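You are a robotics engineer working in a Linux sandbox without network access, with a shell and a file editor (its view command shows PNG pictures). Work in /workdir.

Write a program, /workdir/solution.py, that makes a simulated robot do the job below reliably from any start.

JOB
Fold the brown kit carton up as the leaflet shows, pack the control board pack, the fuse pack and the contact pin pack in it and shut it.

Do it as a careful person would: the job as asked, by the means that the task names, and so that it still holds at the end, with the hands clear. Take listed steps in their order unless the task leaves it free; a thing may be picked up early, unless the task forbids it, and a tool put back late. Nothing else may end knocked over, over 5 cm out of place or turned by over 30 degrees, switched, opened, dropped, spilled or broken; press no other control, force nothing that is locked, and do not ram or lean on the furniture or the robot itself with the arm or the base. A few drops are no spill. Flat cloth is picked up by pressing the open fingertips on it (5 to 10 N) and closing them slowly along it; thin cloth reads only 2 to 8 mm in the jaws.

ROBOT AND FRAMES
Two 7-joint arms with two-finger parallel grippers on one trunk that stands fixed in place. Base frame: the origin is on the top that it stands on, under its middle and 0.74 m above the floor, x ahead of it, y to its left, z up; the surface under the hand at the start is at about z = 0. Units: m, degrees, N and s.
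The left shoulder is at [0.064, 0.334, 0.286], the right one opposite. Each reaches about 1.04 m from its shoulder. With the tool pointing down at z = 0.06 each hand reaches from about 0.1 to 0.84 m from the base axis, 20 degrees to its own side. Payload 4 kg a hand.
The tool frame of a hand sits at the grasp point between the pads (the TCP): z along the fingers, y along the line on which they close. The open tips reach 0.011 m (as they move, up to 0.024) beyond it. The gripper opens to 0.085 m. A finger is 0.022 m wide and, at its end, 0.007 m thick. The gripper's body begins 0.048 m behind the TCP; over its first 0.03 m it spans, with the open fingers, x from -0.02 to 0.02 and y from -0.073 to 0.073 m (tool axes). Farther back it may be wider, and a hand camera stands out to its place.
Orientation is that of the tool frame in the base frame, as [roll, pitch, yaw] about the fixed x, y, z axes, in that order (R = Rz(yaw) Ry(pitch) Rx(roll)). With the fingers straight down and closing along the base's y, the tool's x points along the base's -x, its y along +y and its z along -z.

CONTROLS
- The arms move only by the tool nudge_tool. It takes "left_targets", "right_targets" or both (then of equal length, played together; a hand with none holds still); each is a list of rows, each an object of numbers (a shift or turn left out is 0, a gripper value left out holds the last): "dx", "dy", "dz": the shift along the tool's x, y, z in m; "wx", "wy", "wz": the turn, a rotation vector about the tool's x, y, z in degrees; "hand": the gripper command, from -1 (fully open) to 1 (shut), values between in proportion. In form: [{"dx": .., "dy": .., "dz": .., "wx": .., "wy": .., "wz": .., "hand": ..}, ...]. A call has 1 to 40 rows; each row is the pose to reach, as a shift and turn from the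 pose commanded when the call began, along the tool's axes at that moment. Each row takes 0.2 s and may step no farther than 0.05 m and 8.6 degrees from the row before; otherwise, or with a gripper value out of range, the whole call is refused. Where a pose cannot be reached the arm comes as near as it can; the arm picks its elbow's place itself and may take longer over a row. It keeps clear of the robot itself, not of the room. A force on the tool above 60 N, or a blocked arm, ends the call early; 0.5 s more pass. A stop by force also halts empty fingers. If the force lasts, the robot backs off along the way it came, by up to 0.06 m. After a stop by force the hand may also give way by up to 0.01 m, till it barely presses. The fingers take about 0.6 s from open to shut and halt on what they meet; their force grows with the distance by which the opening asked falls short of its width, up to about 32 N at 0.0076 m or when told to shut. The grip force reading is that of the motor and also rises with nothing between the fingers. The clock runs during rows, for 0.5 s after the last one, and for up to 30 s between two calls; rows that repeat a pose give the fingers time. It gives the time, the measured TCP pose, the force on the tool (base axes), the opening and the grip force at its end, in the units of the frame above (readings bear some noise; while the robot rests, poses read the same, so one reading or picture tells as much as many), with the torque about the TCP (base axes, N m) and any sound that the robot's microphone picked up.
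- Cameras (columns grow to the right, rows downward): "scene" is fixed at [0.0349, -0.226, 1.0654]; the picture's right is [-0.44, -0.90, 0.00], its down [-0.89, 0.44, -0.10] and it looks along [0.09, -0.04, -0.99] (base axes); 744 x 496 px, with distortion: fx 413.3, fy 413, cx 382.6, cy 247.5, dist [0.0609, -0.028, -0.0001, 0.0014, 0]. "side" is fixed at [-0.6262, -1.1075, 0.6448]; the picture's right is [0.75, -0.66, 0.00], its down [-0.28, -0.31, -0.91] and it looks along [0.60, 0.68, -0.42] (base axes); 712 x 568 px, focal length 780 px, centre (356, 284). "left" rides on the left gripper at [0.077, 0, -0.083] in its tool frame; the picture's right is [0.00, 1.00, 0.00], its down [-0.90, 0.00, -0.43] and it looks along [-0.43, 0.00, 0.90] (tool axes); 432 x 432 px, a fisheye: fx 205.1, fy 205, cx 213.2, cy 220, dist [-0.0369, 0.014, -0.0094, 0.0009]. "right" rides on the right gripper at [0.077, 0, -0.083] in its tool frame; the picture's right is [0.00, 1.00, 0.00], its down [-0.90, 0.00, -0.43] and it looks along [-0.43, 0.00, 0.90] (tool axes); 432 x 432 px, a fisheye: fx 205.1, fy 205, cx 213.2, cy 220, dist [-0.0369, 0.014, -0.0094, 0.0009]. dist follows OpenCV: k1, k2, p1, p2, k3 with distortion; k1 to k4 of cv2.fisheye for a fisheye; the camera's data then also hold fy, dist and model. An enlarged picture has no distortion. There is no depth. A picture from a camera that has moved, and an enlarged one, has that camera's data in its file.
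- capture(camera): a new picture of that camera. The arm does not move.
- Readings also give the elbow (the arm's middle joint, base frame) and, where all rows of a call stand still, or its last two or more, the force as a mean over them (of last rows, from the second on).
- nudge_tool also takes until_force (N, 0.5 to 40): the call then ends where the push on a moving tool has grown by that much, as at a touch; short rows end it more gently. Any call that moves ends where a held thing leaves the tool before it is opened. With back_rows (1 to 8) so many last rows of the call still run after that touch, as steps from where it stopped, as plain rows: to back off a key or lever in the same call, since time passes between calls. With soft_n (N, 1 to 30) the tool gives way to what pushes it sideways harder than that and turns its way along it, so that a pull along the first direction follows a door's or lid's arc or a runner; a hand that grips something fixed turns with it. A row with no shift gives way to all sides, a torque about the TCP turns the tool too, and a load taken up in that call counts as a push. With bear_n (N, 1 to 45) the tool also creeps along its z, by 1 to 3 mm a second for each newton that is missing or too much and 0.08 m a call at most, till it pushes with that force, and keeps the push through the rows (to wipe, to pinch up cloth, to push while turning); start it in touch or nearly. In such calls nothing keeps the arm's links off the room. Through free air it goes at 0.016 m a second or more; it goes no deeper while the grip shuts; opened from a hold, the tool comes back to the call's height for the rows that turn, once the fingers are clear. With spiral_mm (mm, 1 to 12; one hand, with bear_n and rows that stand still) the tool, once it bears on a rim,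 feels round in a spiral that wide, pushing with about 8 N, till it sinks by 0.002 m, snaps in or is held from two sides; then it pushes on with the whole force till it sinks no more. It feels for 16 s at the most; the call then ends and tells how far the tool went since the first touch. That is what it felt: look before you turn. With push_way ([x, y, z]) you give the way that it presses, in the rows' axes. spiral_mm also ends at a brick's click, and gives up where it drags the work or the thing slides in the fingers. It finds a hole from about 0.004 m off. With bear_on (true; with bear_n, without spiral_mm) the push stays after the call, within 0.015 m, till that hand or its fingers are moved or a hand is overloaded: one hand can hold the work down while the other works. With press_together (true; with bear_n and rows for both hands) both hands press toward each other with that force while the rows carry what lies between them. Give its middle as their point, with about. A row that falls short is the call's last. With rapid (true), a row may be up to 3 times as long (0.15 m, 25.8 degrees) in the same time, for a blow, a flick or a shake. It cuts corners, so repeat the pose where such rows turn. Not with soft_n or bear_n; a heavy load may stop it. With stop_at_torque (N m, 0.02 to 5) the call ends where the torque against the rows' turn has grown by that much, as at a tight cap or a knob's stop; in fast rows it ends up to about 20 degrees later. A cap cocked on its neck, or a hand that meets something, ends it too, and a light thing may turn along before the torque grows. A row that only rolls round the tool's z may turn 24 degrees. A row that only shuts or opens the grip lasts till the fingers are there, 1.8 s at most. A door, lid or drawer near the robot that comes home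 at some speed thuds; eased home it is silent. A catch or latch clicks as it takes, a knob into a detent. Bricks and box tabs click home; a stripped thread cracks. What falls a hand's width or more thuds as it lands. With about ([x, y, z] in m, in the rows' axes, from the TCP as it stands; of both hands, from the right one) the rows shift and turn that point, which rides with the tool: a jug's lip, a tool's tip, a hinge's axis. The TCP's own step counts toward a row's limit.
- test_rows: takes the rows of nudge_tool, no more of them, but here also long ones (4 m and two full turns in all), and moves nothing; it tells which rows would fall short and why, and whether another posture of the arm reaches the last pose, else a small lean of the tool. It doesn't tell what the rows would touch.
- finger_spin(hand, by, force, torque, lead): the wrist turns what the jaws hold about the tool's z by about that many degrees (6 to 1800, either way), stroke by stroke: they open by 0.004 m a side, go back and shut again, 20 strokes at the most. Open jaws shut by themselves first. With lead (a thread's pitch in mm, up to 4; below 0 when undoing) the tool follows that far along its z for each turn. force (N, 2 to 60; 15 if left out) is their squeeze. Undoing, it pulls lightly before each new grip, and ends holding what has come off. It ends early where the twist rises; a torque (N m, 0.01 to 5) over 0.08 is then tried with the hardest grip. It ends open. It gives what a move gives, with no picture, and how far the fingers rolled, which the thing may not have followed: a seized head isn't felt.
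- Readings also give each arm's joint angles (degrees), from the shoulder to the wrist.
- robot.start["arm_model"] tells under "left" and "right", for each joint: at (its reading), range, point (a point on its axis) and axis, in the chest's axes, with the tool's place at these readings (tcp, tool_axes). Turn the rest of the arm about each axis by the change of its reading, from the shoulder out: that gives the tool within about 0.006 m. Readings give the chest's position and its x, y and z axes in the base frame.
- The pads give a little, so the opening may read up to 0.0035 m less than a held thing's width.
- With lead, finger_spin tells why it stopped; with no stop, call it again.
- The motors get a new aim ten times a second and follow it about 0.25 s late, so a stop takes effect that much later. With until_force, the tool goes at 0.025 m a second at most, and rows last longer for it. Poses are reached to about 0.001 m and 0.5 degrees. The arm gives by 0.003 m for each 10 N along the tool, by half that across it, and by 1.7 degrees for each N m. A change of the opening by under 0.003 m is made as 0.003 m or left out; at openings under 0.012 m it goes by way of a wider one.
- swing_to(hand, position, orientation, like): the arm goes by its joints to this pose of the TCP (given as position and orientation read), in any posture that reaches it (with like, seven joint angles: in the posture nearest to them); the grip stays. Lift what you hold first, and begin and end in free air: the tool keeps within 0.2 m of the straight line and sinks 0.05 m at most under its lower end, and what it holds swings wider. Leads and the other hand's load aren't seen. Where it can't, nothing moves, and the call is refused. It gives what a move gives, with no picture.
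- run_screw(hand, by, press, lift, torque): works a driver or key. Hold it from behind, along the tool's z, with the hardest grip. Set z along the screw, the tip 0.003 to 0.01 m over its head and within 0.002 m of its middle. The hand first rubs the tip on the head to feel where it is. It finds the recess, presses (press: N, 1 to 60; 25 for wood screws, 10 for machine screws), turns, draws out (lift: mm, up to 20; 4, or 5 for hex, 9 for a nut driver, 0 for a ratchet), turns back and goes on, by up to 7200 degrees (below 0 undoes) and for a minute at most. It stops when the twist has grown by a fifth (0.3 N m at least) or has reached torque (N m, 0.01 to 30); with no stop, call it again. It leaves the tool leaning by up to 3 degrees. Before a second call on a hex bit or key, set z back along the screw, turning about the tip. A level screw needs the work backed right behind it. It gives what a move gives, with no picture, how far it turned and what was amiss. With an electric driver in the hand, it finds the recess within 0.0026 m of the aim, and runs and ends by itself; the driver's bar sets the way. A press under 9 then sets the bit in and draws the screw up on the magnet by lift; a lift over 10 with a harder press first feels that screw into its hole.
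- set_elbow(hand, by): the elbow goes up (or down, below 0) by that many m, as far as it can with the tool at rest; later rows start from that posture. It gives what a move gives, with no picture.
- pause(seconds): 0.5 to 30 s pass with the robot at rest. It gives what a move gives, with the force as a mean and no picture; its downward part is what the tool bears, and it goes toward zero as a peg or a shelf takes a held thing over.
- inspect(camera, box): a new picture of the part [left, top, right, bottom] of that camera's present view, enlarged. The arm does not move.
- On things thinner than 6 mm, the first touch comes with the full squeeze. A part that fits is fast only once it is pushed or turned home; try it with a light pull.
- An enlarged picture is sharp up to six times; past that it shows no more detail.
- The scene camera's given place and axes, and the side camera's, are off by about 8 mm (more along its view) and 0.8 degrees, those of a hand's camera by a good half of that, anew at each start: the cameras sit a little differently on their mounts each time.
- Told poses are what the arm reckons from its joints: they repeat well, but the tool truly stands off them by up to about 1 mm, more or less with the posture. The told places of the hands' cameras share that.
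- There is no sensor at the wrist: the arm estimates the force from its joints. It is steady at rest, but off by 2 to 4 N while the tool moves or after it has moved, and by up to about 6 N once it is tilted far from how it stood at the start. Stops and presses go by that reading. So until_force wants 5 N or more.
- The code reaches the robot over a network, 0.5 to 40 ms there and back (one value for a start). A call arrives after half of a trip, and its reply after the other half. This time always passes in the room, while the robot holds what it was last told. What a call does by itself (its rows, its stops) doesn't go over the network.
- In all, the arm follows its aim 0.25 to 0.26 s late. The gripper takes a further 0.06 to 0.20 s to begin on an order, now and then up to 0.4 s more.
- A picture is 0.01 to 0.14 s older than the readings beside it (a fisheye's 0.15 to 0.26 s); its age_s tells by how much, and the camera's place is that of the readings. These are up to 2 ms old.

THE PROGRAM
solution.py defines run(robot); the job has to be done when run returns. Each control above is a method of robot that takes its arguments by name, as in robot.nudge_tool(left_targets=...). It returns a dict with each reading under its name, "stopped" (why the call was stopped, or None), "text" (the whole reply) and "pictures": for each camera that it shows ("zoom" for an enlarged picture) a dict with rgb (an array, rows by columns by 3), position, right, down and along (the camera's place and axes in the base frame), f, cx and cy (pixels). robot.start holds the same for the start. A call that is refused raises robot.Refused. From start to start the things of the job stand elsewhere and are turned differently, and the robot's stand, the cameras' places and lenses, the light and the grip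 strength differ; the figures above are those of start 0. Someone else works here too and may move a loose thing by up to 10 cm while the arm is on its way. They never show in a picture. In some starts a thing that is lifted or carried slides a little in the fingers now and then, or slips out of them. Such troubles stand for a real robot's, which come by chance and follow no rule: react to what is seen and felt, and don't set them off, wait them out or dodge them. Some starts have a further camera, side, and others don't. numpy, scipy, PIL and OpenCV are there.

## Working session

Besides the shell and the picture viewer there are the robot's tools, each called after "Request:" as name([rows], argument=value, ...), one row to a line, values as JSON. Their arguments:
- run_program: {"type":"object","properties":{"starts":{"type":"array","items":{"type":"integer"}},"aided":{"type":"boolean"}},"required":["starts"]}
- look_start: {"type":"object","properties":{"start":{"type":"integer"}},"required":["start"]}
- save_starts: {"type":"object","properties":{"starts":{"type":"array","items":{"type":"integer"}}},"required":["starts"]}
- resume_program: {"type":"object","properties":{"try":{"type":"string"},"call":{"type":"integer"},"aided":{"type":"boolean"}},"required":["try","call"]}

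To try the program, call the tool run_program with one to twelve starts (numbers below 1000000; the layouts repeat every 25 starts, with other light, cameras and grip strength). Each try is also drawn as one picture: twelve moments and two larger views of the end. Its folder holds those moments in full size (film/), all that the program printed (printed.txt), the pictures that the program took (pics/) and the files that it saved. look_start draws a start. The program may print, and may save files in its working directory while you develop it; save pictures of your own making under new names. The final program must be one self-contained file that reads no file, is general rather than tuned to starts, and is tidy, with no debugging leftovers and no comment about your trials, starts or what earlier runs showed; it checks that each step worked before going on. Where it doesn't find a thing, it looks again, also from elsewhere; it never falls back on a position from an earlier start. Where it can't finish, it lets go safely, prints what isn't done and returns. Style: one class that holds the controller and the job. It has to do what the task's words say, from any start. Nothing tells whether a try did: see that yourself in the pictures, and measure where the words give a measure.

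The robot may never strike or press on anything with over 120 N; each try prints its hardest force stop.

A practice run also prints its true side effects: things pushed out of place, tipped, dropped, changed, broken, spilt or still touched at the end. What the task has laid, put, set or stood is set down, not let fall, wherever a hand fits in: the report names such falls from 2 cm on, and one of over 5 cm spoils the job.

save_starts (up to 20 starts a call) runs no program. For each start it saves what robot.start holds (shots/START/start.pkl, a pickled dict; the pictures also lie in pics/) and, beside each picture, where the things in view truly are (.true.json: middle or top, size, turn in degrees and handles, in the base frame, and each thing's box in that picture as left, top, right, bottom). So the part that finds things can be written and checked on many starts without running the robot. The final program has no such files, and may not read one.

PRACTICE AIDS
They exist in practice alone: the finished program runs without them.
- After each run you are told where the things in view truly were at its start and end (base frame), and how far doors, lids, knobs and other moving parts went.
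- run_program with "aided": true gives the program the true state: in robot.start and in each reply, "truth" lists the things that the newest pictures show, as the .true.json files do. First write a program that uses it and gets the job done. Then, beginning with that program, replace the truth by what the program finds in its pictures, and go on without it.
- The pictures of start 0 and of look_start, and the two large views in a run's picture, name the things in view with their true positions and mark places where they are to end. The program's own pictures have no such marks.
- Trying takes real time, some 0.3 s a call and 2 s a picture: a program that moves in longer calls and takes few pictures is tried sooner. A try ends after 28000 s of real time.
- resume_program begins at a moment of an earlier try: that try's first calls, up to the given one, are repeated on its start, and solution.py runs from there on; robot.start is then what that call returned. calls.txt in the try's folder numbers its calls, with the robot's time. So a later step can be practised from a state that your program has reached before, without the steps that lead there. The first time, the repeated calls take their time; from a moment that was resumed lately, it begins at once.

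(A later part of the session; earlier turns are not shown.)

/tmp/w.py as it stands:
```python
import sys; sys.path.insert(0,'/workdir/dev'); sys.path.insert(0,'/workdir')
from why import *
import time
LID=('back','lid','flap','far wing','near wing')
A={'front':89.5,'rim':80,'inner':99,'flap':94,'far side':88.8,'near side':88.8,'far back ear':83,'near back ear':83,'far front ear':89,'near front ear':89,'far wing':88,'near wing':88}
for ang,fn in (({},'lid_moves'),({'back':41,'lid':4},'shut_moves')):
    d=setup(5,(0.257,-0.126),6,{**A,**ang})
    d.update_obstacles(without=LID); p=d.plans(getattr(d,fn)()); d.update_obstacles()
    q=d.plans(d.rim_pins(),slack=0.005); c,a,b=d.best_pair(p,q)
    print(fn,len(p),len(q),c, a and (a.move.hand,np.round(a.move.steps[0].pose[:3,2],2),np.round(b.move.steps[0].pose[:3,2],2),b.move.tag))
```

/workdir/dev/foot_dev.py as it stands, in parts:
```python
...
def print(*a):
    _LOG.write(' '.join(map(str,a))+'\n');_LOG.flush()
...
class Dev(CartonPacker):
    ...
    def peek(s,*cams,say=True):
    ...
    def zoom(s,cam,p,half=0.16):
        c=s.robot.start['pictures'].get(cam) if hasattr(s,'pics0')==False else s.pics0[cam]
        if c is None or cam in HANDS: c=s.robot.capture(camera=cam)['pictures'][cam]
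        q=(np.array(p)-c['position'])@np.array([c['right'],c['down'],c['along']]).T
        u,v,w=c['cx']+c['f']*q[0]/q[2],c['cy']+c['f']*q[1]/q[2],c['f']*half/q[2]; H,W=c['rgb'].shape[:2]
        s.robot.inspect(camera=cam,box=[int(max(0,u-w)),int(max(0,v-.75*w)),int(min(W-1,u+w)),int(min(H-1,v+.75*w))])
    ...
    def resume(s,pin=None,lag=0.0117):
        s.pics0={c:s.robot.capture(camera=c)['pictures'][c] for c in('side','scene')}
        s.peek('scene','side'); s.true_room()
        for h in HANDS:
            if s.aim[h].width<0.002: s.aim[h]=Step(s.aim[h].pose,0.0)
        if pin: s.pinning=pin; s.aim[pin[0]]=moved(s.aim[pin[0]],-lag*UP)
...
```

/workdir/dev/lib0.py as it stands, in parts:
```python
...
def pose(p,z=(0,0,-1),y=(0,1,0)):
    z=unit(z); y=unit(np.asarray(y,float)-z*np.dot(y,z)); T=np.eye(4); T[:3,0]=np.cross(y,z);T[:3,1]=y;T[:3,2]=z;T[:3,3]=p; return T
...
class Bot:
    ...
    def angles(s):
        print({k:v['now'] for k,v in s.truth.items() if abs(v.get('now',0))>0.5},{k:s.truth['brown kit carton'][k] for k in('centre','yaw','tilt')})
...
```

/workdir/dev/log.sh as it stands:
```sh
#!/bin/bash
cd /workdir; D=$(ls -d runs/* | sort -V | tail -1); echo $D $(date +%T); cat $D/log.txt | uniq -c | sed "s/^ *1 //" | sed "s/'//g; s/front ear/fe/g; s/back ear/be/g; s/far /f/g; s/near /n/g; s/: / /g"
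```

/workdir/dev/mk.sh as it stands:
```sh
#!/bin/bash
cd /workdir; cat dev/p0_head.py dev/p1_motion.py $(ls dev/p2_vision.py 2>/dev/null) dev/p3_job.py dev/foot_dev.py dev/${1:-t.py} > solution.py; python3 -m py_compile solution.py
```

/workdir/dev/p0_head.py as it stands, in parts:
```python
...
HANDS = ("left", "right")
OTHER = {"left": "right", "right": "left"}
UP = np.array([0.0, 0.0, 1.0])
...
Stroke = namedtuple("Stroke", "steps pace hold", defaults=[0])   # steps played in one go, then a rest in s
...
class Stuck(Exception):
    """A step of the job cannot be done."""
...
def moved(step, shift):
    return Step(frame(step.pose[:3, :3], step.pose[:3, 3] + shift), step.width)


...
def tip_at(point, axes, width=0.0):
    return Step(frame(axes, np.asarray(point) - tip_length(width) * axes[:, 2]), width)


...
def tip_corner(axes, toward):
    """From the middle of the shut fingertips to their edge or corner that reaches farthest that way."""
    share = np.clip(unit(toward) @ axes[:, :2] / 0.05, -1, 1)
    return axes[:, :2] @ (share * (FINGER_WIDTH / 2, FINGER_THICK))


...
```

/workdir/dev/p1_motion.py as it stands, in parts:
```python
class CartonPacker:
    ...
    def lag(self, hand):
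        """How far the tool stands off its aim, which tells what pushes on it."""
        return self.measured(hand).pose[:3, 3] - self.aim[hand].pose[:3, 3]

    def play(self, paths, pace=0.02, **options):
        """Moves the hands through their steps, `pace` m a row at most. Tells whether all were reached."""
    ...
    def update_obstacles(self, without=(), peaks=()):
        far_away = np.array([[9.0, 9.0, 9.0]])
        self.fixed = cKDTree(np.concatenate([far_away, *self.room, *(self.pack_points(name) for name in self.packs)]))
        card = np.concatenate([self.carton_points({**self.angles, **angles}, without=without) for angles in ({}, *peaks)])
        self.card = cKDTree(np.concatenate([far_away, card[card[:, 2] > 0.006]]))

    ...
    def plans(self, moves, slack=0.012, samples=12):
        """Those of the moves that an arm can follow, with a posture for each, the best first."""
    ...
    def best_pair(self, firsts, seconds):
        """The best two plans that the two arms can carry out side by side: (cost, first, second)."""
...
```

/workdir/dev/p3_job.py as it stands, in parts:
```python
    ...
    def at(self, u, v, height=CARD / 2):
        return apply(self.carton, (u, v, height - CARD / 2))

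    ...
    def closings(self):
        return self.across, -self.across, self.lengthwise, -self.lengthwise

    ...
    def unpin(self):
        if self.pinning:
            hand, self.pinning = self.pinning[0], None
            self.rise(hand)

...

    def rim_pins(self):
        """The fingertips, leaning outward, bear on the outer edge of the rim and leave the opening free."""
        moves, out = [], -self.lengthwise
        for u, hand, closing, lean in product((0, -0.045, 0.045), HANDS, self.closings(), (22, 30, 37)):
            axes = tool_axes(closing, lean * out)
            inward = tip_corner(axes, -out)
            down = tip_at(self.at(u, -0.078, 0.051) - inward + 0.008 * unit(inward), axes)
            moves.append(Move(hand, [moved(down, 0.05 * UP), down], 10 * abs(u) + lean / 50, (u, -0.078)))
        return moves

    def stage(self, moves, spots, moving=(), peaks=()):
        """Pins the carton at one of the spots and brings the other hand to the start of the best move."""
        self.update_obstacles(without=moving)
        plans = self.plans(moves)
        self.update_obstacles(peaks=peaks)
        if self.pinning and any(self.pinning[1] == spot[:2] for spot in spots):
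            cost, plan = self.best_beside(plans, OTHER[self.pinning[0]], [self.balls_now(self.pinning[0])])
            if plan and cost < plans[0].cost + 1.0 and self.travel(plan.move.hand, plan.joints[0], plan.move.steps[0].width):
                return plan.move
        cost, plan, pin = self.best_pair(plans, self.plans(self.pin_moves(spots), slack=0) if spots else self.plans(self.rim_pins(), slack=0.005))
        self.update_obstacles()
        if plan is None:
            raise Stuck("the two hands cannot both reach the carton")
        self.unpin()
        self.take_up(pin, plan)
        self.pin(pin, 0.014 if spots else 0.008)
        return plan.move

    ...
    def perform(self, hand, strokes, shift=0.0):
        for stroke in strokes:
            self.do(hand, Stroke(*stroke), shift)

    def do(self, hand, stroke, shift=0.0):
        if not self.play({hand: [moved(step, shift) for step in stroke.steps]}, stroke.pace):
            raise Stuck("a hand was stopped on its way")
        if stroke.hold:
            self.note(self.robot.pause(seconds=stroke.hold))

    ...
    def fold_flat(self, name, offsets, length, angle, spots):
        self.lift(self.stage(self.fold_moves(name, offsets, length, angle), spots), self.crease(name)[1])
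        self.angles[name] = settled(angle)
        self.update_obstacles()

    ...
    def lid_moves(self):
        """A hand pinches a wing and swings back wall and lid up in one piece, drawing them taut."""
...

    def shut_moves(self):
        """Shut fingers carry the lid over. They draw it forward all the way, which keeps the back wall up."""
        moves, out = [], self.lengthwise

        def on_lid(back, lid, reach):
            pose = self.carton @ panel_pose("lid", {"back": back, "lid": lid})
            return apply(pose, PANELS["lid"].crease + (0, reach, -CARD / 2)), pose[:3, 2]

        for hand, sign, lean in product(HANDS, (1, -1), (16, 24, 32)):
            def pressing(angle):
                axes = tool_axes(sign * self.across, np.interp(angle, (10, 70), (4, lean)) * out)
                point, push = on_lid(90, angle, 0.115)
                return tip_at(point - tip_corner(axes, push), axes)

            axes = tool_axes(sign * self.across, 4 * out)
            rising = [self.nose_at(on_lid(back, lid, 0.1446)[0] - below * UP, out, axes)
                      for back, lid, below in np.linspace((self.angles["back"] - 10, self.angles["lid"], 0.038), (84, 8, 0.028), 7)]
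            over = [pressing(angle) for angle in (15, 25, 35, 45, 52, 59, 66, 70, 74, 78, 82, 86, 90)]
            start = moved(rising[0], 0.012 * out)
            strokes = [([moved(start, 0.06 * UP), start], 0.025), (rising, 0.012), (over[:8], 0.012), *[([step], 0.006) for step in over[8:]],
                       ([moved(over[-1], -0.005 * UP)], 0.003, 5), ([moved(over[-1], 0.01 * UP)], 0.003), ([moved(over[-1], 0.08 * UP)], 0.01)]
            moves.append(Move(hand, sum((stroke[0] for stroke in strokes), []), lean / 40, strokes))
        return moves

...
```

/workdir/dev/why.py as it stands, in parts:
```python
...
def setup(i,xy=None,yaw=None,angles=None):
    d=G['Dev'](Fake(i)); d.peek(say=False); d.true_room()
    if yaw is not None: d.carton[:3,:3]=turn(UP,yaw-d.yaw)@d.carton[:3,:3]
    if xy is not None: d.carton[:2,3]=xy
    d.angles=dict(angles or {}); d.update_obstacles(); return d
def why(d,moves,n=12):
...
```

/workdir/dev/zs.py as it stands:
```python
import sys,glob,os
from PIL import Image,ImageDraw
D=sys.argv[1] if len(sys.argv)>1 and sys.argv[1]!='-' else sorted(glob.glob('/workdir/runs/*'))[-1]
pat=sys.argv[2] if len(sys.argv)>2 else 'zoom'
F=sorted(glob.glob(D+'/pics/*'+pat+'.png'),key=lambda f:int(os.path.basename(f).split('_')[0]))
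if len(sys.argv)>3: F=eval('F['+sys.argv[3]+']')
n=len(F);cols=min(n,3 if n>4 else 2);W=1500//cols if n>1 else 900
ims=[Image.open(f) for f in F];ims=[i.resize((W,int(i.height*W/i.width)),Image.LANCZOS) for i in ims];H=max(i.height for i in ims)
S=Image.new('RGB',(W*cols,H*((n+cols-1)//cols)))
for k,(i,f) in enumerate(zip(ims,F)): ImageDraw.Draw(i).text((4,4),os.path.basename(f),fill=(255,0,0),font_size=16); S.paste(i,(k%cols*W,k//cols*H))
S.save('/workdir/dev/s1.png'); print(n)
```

View /workdir/dev/s1.png

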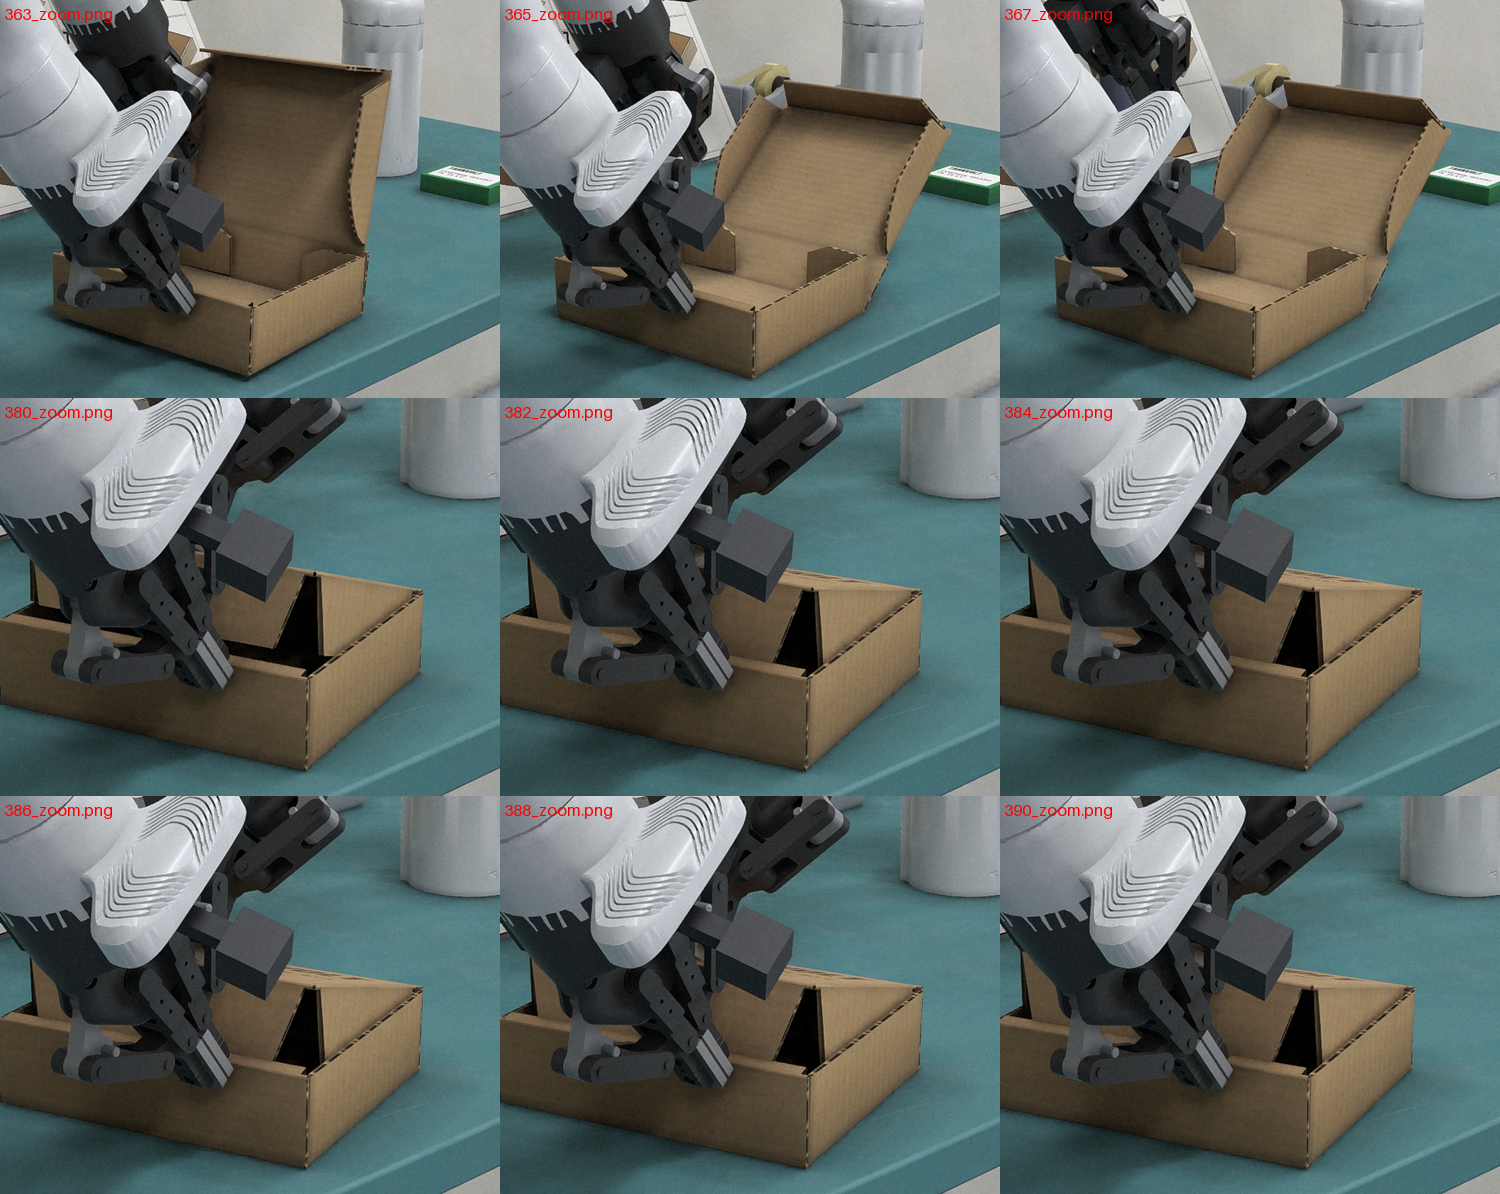

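```bash
cd /workdir; python3 - <<'E'
s=open('dev/p3_job.py').read()
s=s.replace("    def rim_pins(self):","    def rim_pins(self, places=(0, -0.045, 0.045)):").replace("product((0, -0.045, 0.045), HANDS, self.closings(), (22, 30, 37))","product(places, HANDS, self.closings()[:2], (22, 30, 37))")
s=s.replace("self.plans(self.rim_pins(), slack=0.005)","self.plans(self.rim_pins(self.places), slack=0.005)")
open('dev/p3_job.py','w').write(s)
E
cat > dev/t.py <<'E'
LID=('back','lid','flap','far wing','near wing')
def trial(d):
    d.resume(('right',(0,0.05)),0.0115); d.loud=False
    for name,s in (('near wing',1),('far wing',-1)):
        d.fold_flat(name,(0,),0.040,155,[(s*0.045,0.21,0),(s*0.055,0.175,0.3)])
        d.peek('scene')
    d.loud=True; d.show=LID; d.watch=None; d.places=(0,-0.045,0.045)
    m=d.stage(d.lid_moves(),[],LID); d.perform(m.hand,m.tag)
    d.unpin(); d.angles.update(back=40,lid=0); d.peek('scene','side'); d.places=(0,)
    m=d.stage(d.shut_moves(),[],LID); h=m.hand; b=OTHER[h]
    d.watch=None; d.perform(h,m.tag[:2])
    d.watch=(d.at(0,0.01,0.05),0.14); d.show=LID+('rim',)
    d.perform(h,m.tag[2:3])
    ax=d.aim[b].pose[:3,:3]; inward=tip_corner(ax,d.lengthwise)
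    def corner(v,z): return tip_at(d.at(0,v,z)-inward,ax)
    d.do(b,Stroke([corner(-0.074,0.06),corner(-0.074,0.072)],0.01))
    d.do(b,Stroke([corner(-0.060,0.072)],0.005))
    d.play({h:[m.tag[3][0][0],moved(m.tag[3][0][0],-0.005*UP)],b:[corner(-0.062,0.066),corner(-0.063,0.063)]},0.004)
    d.do(b,Stroke([corner(-0.085,0.075)],0.008))
    if d.lag(h)[2]>0.002: raise Stuck('flap')
    d.pinning=None; d.do(b,Stroke([corner(-0.12,0.12)],0.02))
    for s in m.tag[4:8]:
        d.perform(h,[s])
        if d.lag(h)[2]>0.008: raise Stuck('jam')
    d.perform(h,m.tag[8:]); d.unpin(); d.robot.pause(seconds=5); d.peek('scene','side'); d.zoom('side',*d.watch)
E
dev/mk.sh; sed -i 's/d.rim_pins()/d.rim_pins((0,))/' /tmp/w.py; python3 /tmp/w.py
```

```text
lid_moves 60 6 inf None
shut_moves 33 6 inf None
```

```bash
cd /workdir; sed -i 's/self.closings()\[:2\], (22, 30, 37)/self.closings(), (14, 22, 30, 37)/' dev/p3_job.py; dev/mk.sh; cat > /tmp/w.py <<'E'
import sys; sys.path.insert(0,'/workdir/dev'); sys.path.insert(0,'/workdir')
from why import *
import time
LID=('back','lid','flap','far wing','near wing')
A={'front':89.5,'rim':80,'inner':99,'flap':94,'far side':88.8,'near side':88.8,'far back ear':83,'near back ear':83,'far front ear':89,'near front ear':89,'far wing':88,'near wing':88}
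for ang,fn in (({'back':41,'lid':4},'shut_moves'),):
  for xy in ((0.257,-0.126),(0.257,-0.05),(0.3,-0.126)):
    d=setup(5,xy,6,{**A,**ang})
    d.update_obstacles(without=LID); p=d.plans(getattr(d,fn)()); d.update_obstacles()
    for u in (-0.045,0,0.02,0.045):
      q=d.plans(d.rim_pins((u,)),slack=0.005); c,a,b=d.best_pair(p,q)
      L=lambda pl:np.round(d.carton[:3,:3].T@pl.move.steps[-1].pose[:3,1:3],2).T.tolist()
      print(xy,u,len(p),len(q),c, a and (a.move.hand,L(a),L(b)), {(x.move.hand,str(L(x))) for x in q} if u==0 and xy[1]<-.1 and xy[0]<.26 else '')
why(d:=setup(5,(0.257,-0.126),6,{**A,**ang}),[m for m in d.rim_pins((0,)) if m.hand=='right'],16)
E
python3 /tmp/w.py
```

```text
(0.257, -0.126) -0.045 33 24 inf None 
(0.257, -0.126) 0 33 24 inf None {('left', '[[0.0, -0.93, -0.37], [-0.0, 0.37, -0.93]]'), ('left', '[[1.0, -0.0, 0.0], [0.0, 0.24, -0.97]]'), ('left', '[[-1.0, 0.0, 0.0], [-0.0, 0.37, -0.93]]'), ('left', '[[-0.0, 0.93, 0.37], [-0.0, 0.37, -0.93]]'), ('left', '[[-0.0, 0.97, 0.24], [0.0, 0.24, -0.97]]'), ('left', '[[1.0, -0.0, -0.0], [-0.0, 0.37, -0.93]]'), ('left', '[[0.0, -0.97, -0.24], [0.0, 0.24, -0.97]]'), ('left', '[[-1.0, 0.0, -0.0], [0.0, 0.24, -0.97]]')}
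(0.257, -0.126) 0.02 33 37 6.131021604558033 ('left', [[1.0, 0.0, -0.0], [-0.0, -0.53, -0.85]], [[0.0, -0.8, -0.6], [-0.0, 0.6, -0.8]]) 
(0.257, -0.126) 0.045 33 69 4.867740271215347 ('left', [[1.0, 0.0, -0.0], [-0.0, -0.53, -0.85]], [[0.0, -0.8, -0.6], [-0.0, 0.6, -0.8]]) 
(0.257, -0.05) -0.045 15 47 inf None 
(0.257, -0.05) 0 15 56 inf None 
(0.257, -0.05) 0.02 15 65 inf None 
(0.257, -0.05) 0.045 15 82 inf None 
(0.3, -0.126) -0.045 33 24 inf None 
(0.3, -0.126) 0 33 70 4.961003628081745 ('left', [[1.0, 0.0, -0.0], [-0.0, -0.53, -0.85]], [[0.0, -0.8, -0.6], [-0.0, 0.6, -0.8]]) 
(0.3, -0.126) 0.02 33 70 4.518261550255573 ('left', [[1.0, 0.0, -0.0], [-0.0, -0.53, -0.85]], [[0.0, -0.8, -0.6], [-0.0, 0.6, -0.8]]) 
(0.3, -0.126) 0.045 33 63 3.7900373427784793 ('left', [[1.0, 0.0, -0.0], [-0.0, -0.53, -0.85]], [[0.0, -0.8, -0.6], [-0.0, 0.6, -0.8]]) 
right 0.28 IK [8 0]
right 0.44 IK [0 0]
right 0.6 IK [0 0]
right 0.74 IK [0 0]
right 0.28 IK [3 0]
right 0.44 IK [0 0]
right 0.6 IK [0 0]
right 0.74 IK [0 0]
right 0.28 IK [3 0]
right 0.44 IK [0 0]
right 0.6 IK [0 0]
right 0.74 IK [0 0]
right 0.28 IK [5 0]
right 0.44 IK [0 0]
right 0.6 IK [0 0]
right 0.74 IK [0 0]
```

```bash
cd /workdir; sed -i 's/def shut_moves(self):/def shut_moves(self, u=0.0):/; s/PANELS\["lid"\].crease + (0, reach, -CARD \/ 2)/PANELS["lid"].crease + (u, reach, -CARD \/ 2)/; s/self.closings(), (14, 22, 30, 37)/self.closings(), (22, 30, 37)/' dev/p3_job.py; sed -i 's/d.places=(0,)$/d.places=(0.04,)/; s/d.shut_moves()/d.shut_moves(0.04)/; s/d.at(0,v,z)/d.at(0.04,v,z)/' dev/t.py; dev/mk.sh; sed -i 's/getattr(d,fn)()/getattr(d,fn)(0.04)/; s/(-0.045,0,0.02,0.045)/(0.04,)/; /^why(d:=/d' /tmp/w.py; python3 /tmp/w.py
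```

```text
(0.257, -0.126) 0.04 33 46 5.531970190252319 ('left', [[1.0, 0.0, -0.0], [-0.0, -0.53, -0.85]], [[0.0, -0.8, -0.6], [-0.0, 0.6, -0.8]]) 
(0.257, -0.05) 0.04 32 59 6.870980659097153 ('left', [[1.0, 0.0, -0.0], [-0.0, -0.53, -0.85]], [[-0.0, 0.8, 0.6], [-0.0, 0.6, -0.8]]) 
(0.3, -0.126) 0.04 33 41 4.7261850763414195 ('left', [[1.0, 0.0, -0.0], [-0.0, -0.53, -0.85]], [[0.0, -0.8, -0.6], [-0.0, 0.6, -0.8]]) 
```

Request:
resume_program(try="runs/046_start5", call=249, aided=true)

```text
start 5: the program ran to its end; ended at 652 s after 79 calls; force stops 0; side effects: kit lid is still touched; picture: runs/058_start5/film.png
truly, at the start (base frame, m): brown kit carton middle [0.224, -0.134, 0.002], turned -3.0 degrees; control board pack middle [0.197, 0.263, 0.01], turned 39.0 degrees; brown kit carton inside top [0.224, -0.132, 0.003], turned -3.0 degrees; fuse pack middle [0.318, 0.268, 0.009], turned -61.0 degrees; contact pin pack middle [0.278, -0.442, 0.009], turned 5.0 degrees; brown kit carton right lid wing middle [0.34, 0.059, 0.002], turned to 0.0 degrees (shut 90.0, open 0.0); brown kit carton right back ear middle [0.344, -0.04, 0.002], turned to 0.0 degrees (shut 90.0, open 0.0); brown kit carton right front ear middle [0.333, -0.243, 0.002], turned to -0.0 degrees (shut 90.0, open 0.0); brown kit carton right side middle [0.339, -0.14, 0.002], turned to 0.0 degrees (shut 90.0, open 0.0); brown kit carton lid middle [0.234, 0.062, 0.002], turned to 0.0 degrees (shut 90.0, open 0.0); brown kit carton back wall middle [0.229, -0.034, 0.002], turned to -0.0 degrees (shut 90.0, open 0.0); brown kit carton lid flap middle [0.239, 0.153, 0.002], turned to 0.0 degrees (shut 90.0, open 0.0); brown kit carton inner wall middle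 [0.215, -0.289, 0.002], turned to 0.0 degrees (shut 90.0, open 0.0); brown kit carton wall top middle [0.217, -0.262, 0.002], turned to -0.0 degrees (shut 90.0, open 0.0); brown kit carton front wall middle [0.218, -0.235, 0.002], turned to -0.0 degrees (shut 90.0, open 0.0); brown kit carton left lid wing middle [0.129, 0.071, 0.002], turned to 0.0 degrees (shut 90.0, open 0.0)
truly, at the end (base frame, m): brown kit carton middle [0.261, -0.118, 0.002], turned 9.0 degrees; control board pack middle [0.197, 0.314, 0.01], turned 4.0 degrees; fuse pack middle [0.332, 0.285, 0.009], turned -63.0 degrees; contact pin pack middle [0.278, -0.442, 0.009], turned 5.0 degrees; brown kit carton lid flap middle [0.271, -0.182, 0.072], turned to 93.7 degrees (shut 90.0, open 0.0); brown kit carton wall top middle [0.273, -0.19, 0.05], turned to 78.5 degrees (shut 90.0, open 0.0); brown kit carton lid middle [0.26, -0.11, 0.07], turned to 72.7 degrees (shut 90.0, open 0.0); brown kit carton right front ear middle [0.335, -0.18, 0.026], turned to 89.6 degrees (shut 90.0, open 0.0); brown kit carton right lid wing middle [0.348, -0.105, 0.054], turned to 87.8 degrees (shut 90.0, open 0.0); brown kit carton front wall middle [0.273, -0.193, 0.026], turned to 89.5 degrees (shut 90.0, open 0.0); brown kit carton inner wall middle [0.272, -0.187, 0.027], turned to 100.5 degrees (shut 90.0, open 0.0); brown kit carton right side middle [0.352, -0.103, 0.026], turned to 88.8 degrees (shut 90.0, open 0.0); brown kit carton right back ear middle [0.314, -0.035, 0.026], turned to 90.0 degrees (shut 90.0, open 0.0); brown kit carton left lid wing middle [0.175, -0.132, 0.054], turned to 87.1 degrees (shut 90.0, open 0.0); brown kit carton back wall middle [0.25, -0.042, 0.026], turned to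 90.5 degrees (shut 90.0, open 0.0); brown kit carton left side middle [0.17, -0.132, 0.026], turned to 88.7 degrees (shut 90.0, open 0.0)
truly, parts that move: brown kit carton right lid wing turns from 90 (shut) to 0 (open) degrees: 0 at the start, 0 to 148.9 on the way, 87.8 at the end; brown kit carton right back ear turns from 90 (shut) to 0 (open) degrees: 0 at the start, 0 to 90 on the way, 90 at the end; brown kit carton right front ear turns from 90 (shut) to 0 (open) degrees: -0 at the start, -0 to 89.6 on the way, 89.6 at the end; brown kit carton right side turns from 90 (shut) to 0 (open) degrees: 0 at the start, 0 to 88.8 on the way, 88.8 at the end; brown kit carton lid turns from 90 (shut) to 0 (open) degrees: 0 at the start, -8.2 to 72.7 on the way, 72.7 at the end; brown kit carton back wall turns from 90 (shut) to 0 (open) degrees: -0 at the start, -0.2 to 90.5 on the way, 90.5 at the end; brown kit carton lid flap turns from 90 (shut) to 0 (open) degrees: 0 at the start, 0 to 94.1 on the way, 93.7 at the end; brown kit carton inner wall turns from 90 (shut) to 0 (open) degrees: 0 at the start, 0 to 100.5 on the way, 100.5 at the end
```

```bash
cd /workdir; dev/log.sh | cut -c1-170 | tail -42; python3 dev/zs.py - zoom -12:
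```

```text
runs/058_start5 13:26:05
#4 t502 TRUE [ 0.256 -0.126] 6.1 {front 89.5, rim 80.0, inner 99.0, flap 94.1, fside 88.8, fbe 83.2, nside 88.7, nfe 89.6, nbe 83.1}
#10 stage right [-0.24, -0.0, -0.97, -0.0, 1.0, -0.0] [ 64.  31. -15. 108.  -7.  47. 114.] pin (left, (0.055, 0.175)) [-0.5, 0.0, -0.87, 1.0, 0.0, -1.0] F [-2.0, 2.5, 25.
#19 t542 TRUE [ 0.2582 -0.1263] 5.9 {rim 79.9, inner 99.1, flap 94.0, fside 88.7, fbe 83.1, nside 88.7, nbe 83.1, nwing 88.4}
      6   REFUSED swing_to left it found no way there; nothing moved
#29 stage right [0.07, -0.0, -1.0, 0.0, -1.0, 0.0] [ 57.  40.   4.  87.   1.  51. -49.] pin (left, (-0.055, 0.175)) [0.35, 0.35, -0.87, 0.0, -1.0, -0.0] F [-1.6, 1.9, 31.
#39 t598 TRUE [ 0.258  -0.1263] 6.0 {inner 99.1, flap 94.0, fside 88.7, fbe 83.1, fwing 87.9, nside 88.7, nfe 89.6, nbe 83.0, nwing 88.3}
  #40 t600 l tip [-45.  180.9  90.7] lag [-0.2  0.1  0.7] F [ 0. -0.  3.] w 0.0 
  #45 t611 r tip [ 44.4 -76.7  63.8] lag [-0.6  0.4  0.2] F [ 1. -2. -0.] w 0.0 
  #46 t612 r tip [ 45.4 -77.9  48.6] lag [ 0.3 -0.8  4.9] F [ 3. -3. 17.] w 0.0 
#46 stage left [0.0, 0.0, -1.0, 1.0, -0.0, 0.0] [  88.   19.   21.  130.  -12.   33. -154.] pin (right, (0.045, -0.078)) [0.0, 0.6, -0.8, -0.0, -1.0, -1.0] F [3.1, -3.1, 
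  #47 t614 l tip [-85.9 182.8  15.2] lag [ 0.2  0.7 -0.3] F [-1. -2.  0.] w 0.03 
  #48 t615 l tip [-85.9 182.3  15.6] lag [0.1 0.3 0.2] F [-0. -0.  1.] w 0.0027 
  #49 t618 l tip [-88.5  59.3 100. ] lag [-2.6  3.   0.6] F [-3.  5.  5.] w 0.0033 
  #51 t624 l tip [-86.9  73.7 100.7] lag [-0.8  1.7  0.9] F [-1.  2.  4.] w 0.0033 
  #52 t626 l tip [-86.   72.3  99.9] lag [-0.   0.5  0.1] F [ 1. -0.  1.] w 0.0201 
  #53 t626 l tip [-85.3  44.8 143.1] lag [ 0.6 -0.5  0.8] F [ 0. -1. -0.] w 0.0201 
  #54 t628 r tip [ 44.8 -77.4  89.7] lag [-0.3 -0.1 -0.3] F [ 1. -1. -3.] w 0.0 
#56 t628 TRUE [ 0.262  -0.1218] 9.2 {front 89.5, rim 79.2, inner 99.8, back 38.7, fside 88.8, fbe 84.4, nside 88.7, nfe 89.6, nbe 84.4, nwing 87.0}
  #61 t636 r tip [ 39.6 -77.6  63.2] lag [-0.4 -0.4 -0.4] F [ 0. -3. -1.] w 0.0 
  #62 t637 r tip [ 40.4 -77.8  48.7] lag [ 0.4 -0.7  5. ] F [ 0. -5. 14.] w 0.0 
#62 stage left [0.0, -0.07, -1.0, 1.0, -0.0, 0.0] [  34.    9.   -4.  135.   -4.   33. -135.] pin (right, (0.04, -0.078)) [0.0, 0.6, -0.8, -0.0, -1.0, -1.0] F [1.2, -5.0,
  #63 t639 l tip [ 39.8 269.4  54.4] lag [-0.2 -0.  -0.3] F [-0. -1.  1.] w 0.0 
  #64 t643 l tip [ 39.6  88.8 166. ] lag [-0.4 -0.3 -0.4] F [ 1.  1. -0.] w 0.0 
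  #65 t647 l tip [ 40.  -40.2  96.6] lag [0.  0.  0.7] F [-1. -1.  0.] w 0.0 
      {rim 78.5, lid 70.2, flap 93.9, fwing 87.8, nwing 87.0}
  #67 t648 r tip [ 39.9 -79.6  67.9] lag [-0.1  0.   0.1] F [ 1. -3. -2.] w 0.0 
      {rim 78.5, lid 70.3, flap 93.9, fwing 87.8, nwing 87.0}
  #69 t649 r tip [ 39.6 -65.8  67.5] lag [-0.4 -0.2 -0.3] F [ 2. -3. -2.] w 0.0 
      {rim 78.5, lid 70.3, flap 93.9, fwing 87.8, nwing 87.0}
  #71 t651 l tip [ 40.1 -42.7  91.2] lag [0.1 0.2 7.9] F [-3.  5. 14.] w 0.0 
  #71 t651 r tip [ 39.9 -68.8  58.8] lag [-0.1 -0.3  0. ] F [ 0. -3. -2.] w 0.0 
  #72 t652 r tip [ 39.8 -91.1  71.1] lag [-0.3 -0.5  0.3] F [ 1. -2. -2.] w 0.0 
      {rim 78.5, lid 72.7, flap 93.7, fwing 87.8, nwing 87.1}
STUCK flap
4
```

View /workdir/dev/s1.png

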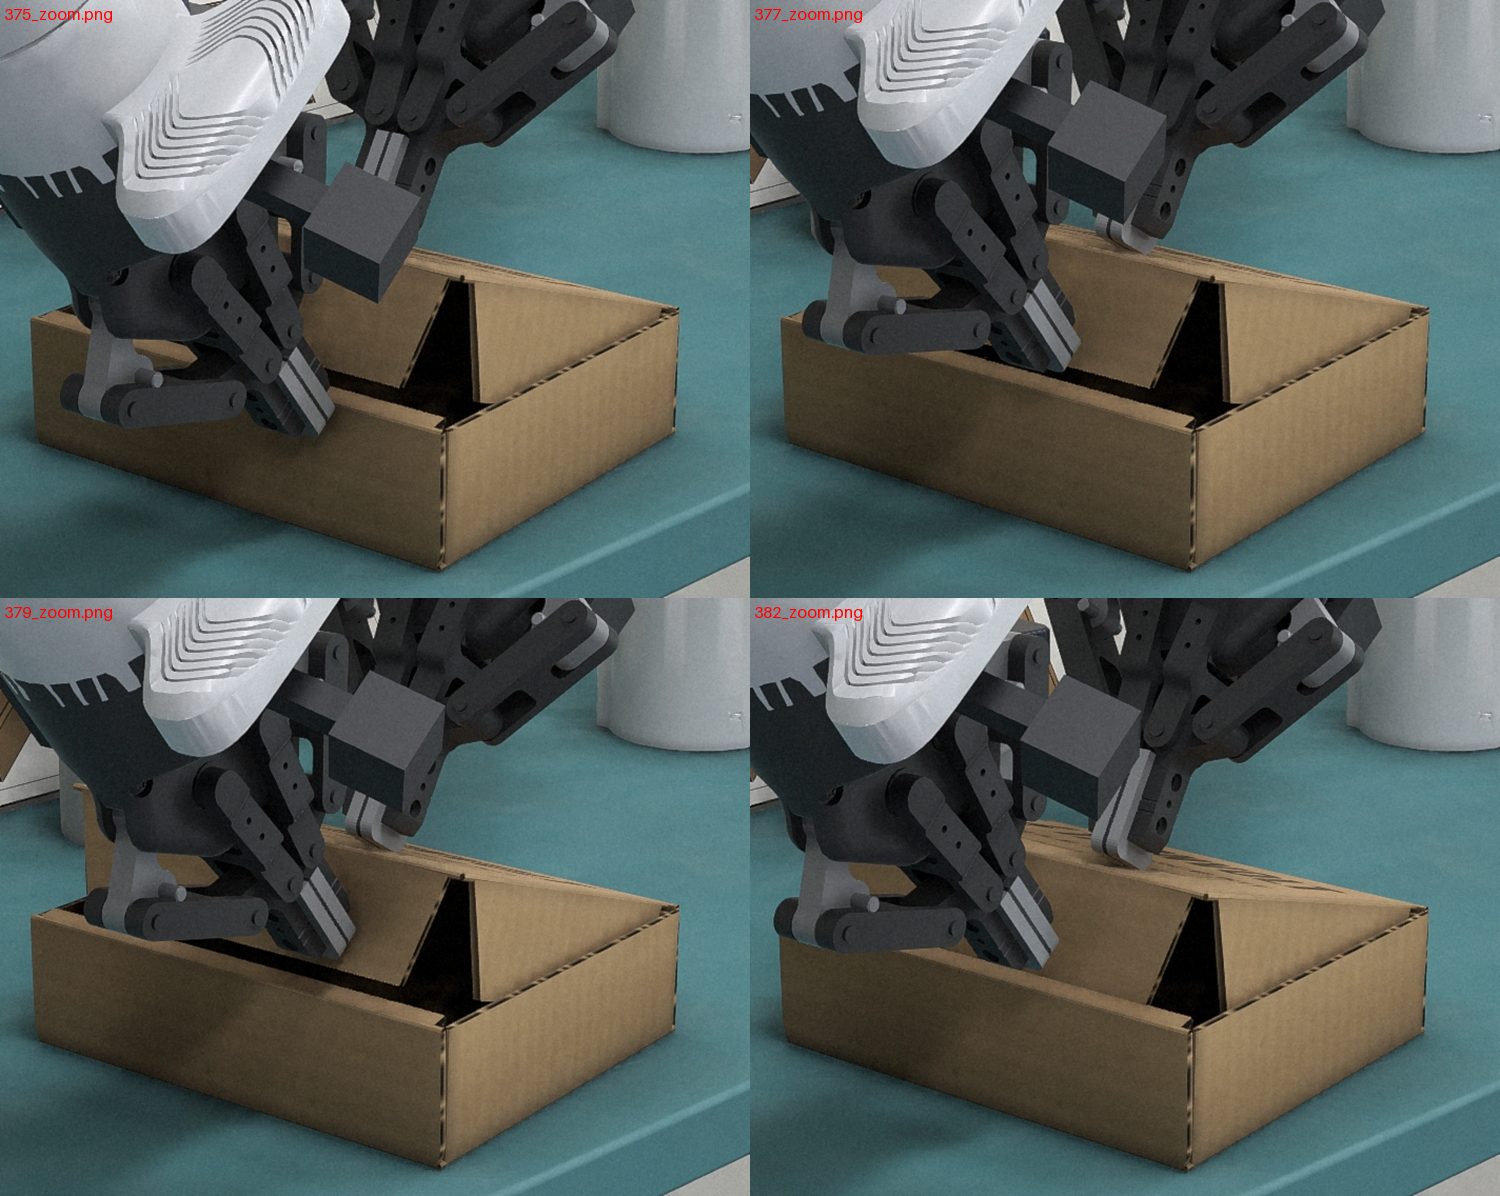

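```bash
cd /workdir; cat > dev/t.py <<'E'
LID=('back','lid','flap','far wing','near wing')
def trial(d):
    d.resume(('right',(0,0.05)),0.0115); d.loud=False
    for name,s in (('near wing',1),('far wing',-1)):
        d.fold_flat(name,(0,),0.040,155,[(s*0.045,0.21,0),(s*0.055,0.175,0.3)])
        d.peek('scene')
    d.loud=True; d.show=LID; d.watch=None; d.places=(0,-0.045,0.045)
    m=d.stage(d.lid_moves(),[],LID); d.perform(m.hand,m.tag)
    d.unpin(); d.angles.update(back=40,lid=0); d.peek('scene','side'); d.places=(0.04,)
    m=d.stage(d.shut_moves(0.04),[],LID); h=m.hand; b=OTHER[h]
    d.watch=None; d.perform(h,m.tag[:2])
    d.watch=(d.at(0,0.01,0.05),0.14); d.show=LID+('rim',)
    d.perform(h,m.tag[2:4])
    ax=d.aim[b].pose[:3,:3]; inward=tip_corner(ax,d.lengthwise)
    def corner(v,z): return tip_at(d.at(0.04,v,z)-inward,ax)
    for lag,v in ((0.003,-0.063),(0.004,-0.058),(0.006,-0.054)):
        for _ in range(3):
            if abs(lag-d.lag(h)[2])>0.0007: d.play({h:[moved(d.aim[h],(d.lag(h)[2]-lag)*UP)]},0.003)
        d.do(b,Stroke([corner(-0.076,0.06),corner(-0.07,0.063),corner(v,0.063)],0.003))
        print('lag',d.lag(h))
        if d.lag(h)[2]<0.0015: break
    else: raise Stuck('flap')
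    d.perform(h,m.tag[4:5])
    d.pinning=None; d.do(b,Stroke([corner(-0.085,0.07),corner(-0.12,0.12)],0.02))
    for s in m.tag[5:8]:
        d.perform(h,[s])
        if d.lag(h)[2]>0.008: raise Stuck('jam')
    d.perform(h,m.tag[8:]); d.unpin(); d.robot.pause(seconds=5); d.peek('scene','side'); d.zoom('side',*d.watch)
E
dev/mk.sh
```

```text
(no output)
```

Request:
resume_program(try="runs/046_start5", call=249, aided=true)

```text
start 5: the program ran to its end; ended at 675 s after 99 calls; force stops 0; side effects: none; picture: runs/059_start5/film.png
truly, at the start (base frame, m): brown kit carton middle [0.224, -0.134, 0.002], turned -3.0 degrees; control board pack middle [0.197, 0.263, 0.01], turned 39.0 degrees; brown kit carton inside top [0.224, -0.132, 0.003], turned -3.0 degrees; fuse pack middle [0.318, 0.268, 0.009], turned -61.0 degrees; contact pin pack middle [0.278, -0.442, 0.009], turned 5.0 degrees; brown kit carton right lid wing middle [0.34, 0.059, 0.002], turned to 0.0 degrees (shut 90.0, open 0.0); brown kit carton right back ear middle [0.344, -0.04, 0.002], turned to 0.0 degrees (shut 90.0, open 0.0); brown kit carton right front ear middle [0.333, -0.243, 0.002], turned to -0.0 degrees (shut 90.0, open 0.0); brown kit carton right side middle [0.339, -0.14, 0.002], turned to 0.0 degrees (shut 90.0, open 0.0); brown kit carton lid middle [0.234, 0.062, 0.002], turned to 0.0 degrees (shut 90.0, open 0.0); brown kit carton back wall middle [0.229, -0.034, 0.002], turned to -0.0 degrees (shut 90.0, open 0.0); brown kit carton lid flap middle [0.239, 0.153, 0.002], turned to 0.0 degrees (shut 90.0, open 0.0); brown kit carton inner wall middle [0.215, -0.289, 0.002], turned to 0.0 degrees (shut 90.0, open 0.0); brown kit carton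 wall top middle [0.217, -0.262, 0.002], turned to -0.0 degrees (shut 90.0, open 0.0); brown kit carton front wall middle [0.218, -0.235, 0.002], turned to -0.0 degrees (shut 90.0, open 0.0); brown kit carton left lid wing middle [0.129, 0.071, 0.002], turned to 0.0 degrees (shut 90.0, open 0.0)
truly, at the end (base frame, m): brown kit carton middle [0.26, -0.116, 0.002], turned 9.0 degrees; control board pack middle [0.197, 0.314, 0.01], turned 4.0 degrees; brown kit carton inside top [0.259, -0.114, 0.003], turned 9.0 degrees; fuse pack middle [0.332, 0.285, 0.009], turned -63.0 degrees; contact pin pack middle [0.278, -0.442, 0.009], turned 5.0 degrees; brown kit carton lid flap middle [0.251, -0.063, 0.171], turned to 93.9 degrees (shut 90.0, open 0.0); brown kit carton wall top middle [0.271, -0.189, 0.05], turned to 78.5 degrees (shut 90.0, open 0.0); brown kit carton right lid wing middle [0.335, -0.032, 0.106], turned to 89.2 degrees (shut 90.0, open 0.0); brown kit carton right front ear middle [0.333, -0.179, 0.026], turned to 89.6 degrees (shut 90.0, open 0.0); brown kit carton front wall middle [0.272, -0.192, 0.026], turned to 89.5 degrees (shut 90.0, open 0.0); brown kit carton inner wall middle [0.27, -0.185, 0.027], turned to 100.5 degrees (shut 90.0, open 0.0); brown kit carton lid middle [0.246, -0.027, 0.108], turned to 54.0 degrees (shut 90.0, open 0.0); brown kit carton right side middle [0.35, -0.102, 0.026], turned to 89.4 degrees (shut 90.0, open 0.0); brown kit carton right back ear middle [0.312, -0.032, 0.026], turned to 86.5 degrees (shut 90.0, open 0.0); brown kit carton left lid wing middle [0.162, -0.059, 0.106], turned to 87.8 degrees (shut 90.0, open 0.0); brown kit carton left side middle [0.169, -0.13, 0.026], turned to 89.4 degrees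 (shut 90.0, open 0.0)
truly, parts that move: brown kit carton right lid wing turns from 90 (shut) to 0 (open) degrees: 0 at the start, 0 to 151.2 on the way, 89.2 at the end; brown kit carton right back ear turns from 90 (shut) to 0 (open) degrees: 0 at the start, 0 to 90.1 on the way, 86.5 at the end; brown kit carton right front ear turns from 90 (shut) to 0 (open) degrees: -0 at the start, -0 to 89.6 on the way, 89.6 at the end; brown kit carton right side turns from 90 (shut) to 0 (open) degrees: 0 at the start, 0 to 89.4 on the way, 89.4 at the end; brown kit carton lid turns from 90 (shut) to 0 (open) degrees: 0 at the start, -7 to 91.8 on the way, 54 at the end; brown kit carton back wall turns from 90 (shut) to 0 (open) degrees: -0 at the start, -0.2 to 90.5 on the way, 88.4 at the end; brown kit carton lid flap turns from 90 (shut) to 0 (open) degrees: 0 at the start, 0 to 100.3 on the way, 93.9 at the end; brown kit carton inner wall turns from 90 (shut) to 0 (open) degrees: 0 at the start, 0 to 100.5 on the way, 100.5 at the end
```

```bash
cd /workdir; dev/log.sh | cut -c1-170 | tail -36; python3 dev/zs.py - zoom -9:
```

```text
  #52 t626 l tip [-85.8  45.7 142.9] lag [0.2 0.4 0.6] F [2. 0. 1.] w 0.0201 
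  #53 t626 r tip [ 44.3 -77.2  89.8] lag [-0.7  0.  -0.2] F [ 1. -2. -2.] w 0.0 
#55 t626 TRUE [ 0.261 -0.122] 9.2 {front 89.5, rim 79.1, inner 99.9, back 38.6, fside 88.8, fbe 84.4, nside 88.7, nfe 89.6, nbe 84.4, nwing 87.1}
  #60 t635 r tip [ 39.3 -77.2  63.3] lag [-0.6 -0.1 -0.3] F [-0. -2.  0.] w 0.0 
  #61 t637 r tip [ 39.7 -77.6  48.6] lag [-0.3 -0.5  4.9] F [ 0. -4. 16.] w 0.0 
#61 stage left [-0.0, -0.07, -1.0, 1.0, -0.0, -0.0] [  34.    9.   -5.  135.   -3.   33. -136.] pin (right, (0.04, -0.078)) [0.0, 0.6, -0.8, -0.0, -1.0, -1.0] F [0.9, -4.
  #62 t638 l tip [ 39.7 269.4  54.3] lag [-0.3 -0.3 -0.1] F [-1. -1.  1.] w 0.0 
  #63 t642 l tip [ 39.9  88.8 166.4] lag [-0.1 -0.4  0. ] F [0. 0. 1.] w 0.0 
  #64 t646 l tip [ 40.1 -40.1  96.2] lag [0.1 0.1 0.3] F [-1.  0.  2.] w 0.0 
      {rim 78.7, lid 70.4, flap 93.9, fwing 89.2, nwing 87.1}
  #66 t647 l tip [ 39.9 -42.1  91.2] lag [-0.1  0.7  3. ] F [-2.  3.  7.] w 0.0 
      {rim 78.7, lid 72.7, flap 93.9, fwing 89.2, nwing 87.1}
  #68 t650 r tip [ 40.  -68.2  59.4] lag [0.  0.3 0.6] F [ 1. -3. -1.] w 0.0 
      {rim 78.7, lid 72.7, flap 93.8, fwing 89.2, nwing 87.1}
lag [-0.0001  0.0002  0.0031]
  #70 t651 l tip [ 40.  -42.7  91.1] lag [-0.1  0.1  3.7] F [-3.  2.  8.] w 0.0 
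  #71 t654 r tip [ 39.7 -63.9  58.5] lag [-0.3 -0.2 -0.3] F [ 2. -4. -1.] w 0.0 
      {rim 78.5, lid 75.3, flap 100.3, fwing 89.2, nwing 87.1}
lag [-0.0003  0.0006  0.    ]
  #73 t655 l tip [ 40.3 -44.3  80.7] lag [0.2 0.5 0.2] F [-0.  0.  3.] w 0.0 
      {rim 78.5, back 90.2, lid 78.4, flap 100.2, fwing 89.2}
  #75 t656 r tip [  39.3 -126.1  116. ] lag [-0.7 -0.5  0.2] F [ 2. -1. -2.] w 0.0 
      {rim 78.5, back 90.4, lid 78.4, flap 96.9, fwing 89.2}
  #77 t657 l tip [ 40.1 -46.1  72.6] lag [0.1 0.2 0. ] F [-1. -2.  1.] w 0.0 
      {rim 78.5, back 90.4, lid 82.1, flap 95.7, fwing 89.2}
  #79 t658 l tip [ 40.  -47.3  64.7] lag [-0.  -0.1  0.1] F [-2. -0.  2.] w 0.0 
      {rim 78.5, back 90.5, lid 85.8, flap 94.0, fwing 89.2}
  #81 t659 l tip [ 39.9 -47.5  56.9] lag [-0.1  0.1  0.3] F [0. 0. 2.] w 0.0 
      {rim 78.5, back 90.5, lid 89.5, flap 94.0, fwing 89.2}
  #83 t660 l tip [ 39.9 -47.5  52.4] lag [-0.1  0.1  0.8] F [-0. -0.  2.] w 0.0 
      {rim 78.5, back 90.5, lid 91.8, flap 94.0, fwing 89.2}
  #86 t667 l tip [ 40.3 -47.6  67.1] lag [0.3 0.  0.5] F [-1. -0.  1.] w 0.0 
      {rim 78.5, back 88.4, lid 86.8, flap 94.0, fwing 89.2}
  #88 t669 l tip [ 39.9 -47.6 136.4] lag [-0.1 -0.  -0.2] F [-1. -0.  0.] w 0.0 
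      {rim 78.5, lid 54.0, flap 93.9, fwing 89.2, nwing 87.8}
#92 t669 TRUE [ 0.2598 -0.1162] 9.0 {front 89.5, rim 78.5, inner 100.5, lid 54.0, flap 93.9, fside 89.4, ffe 89.6, fbe 86.5, fwing 89.2, nfe 89.6, nwing 87.8}
9
```

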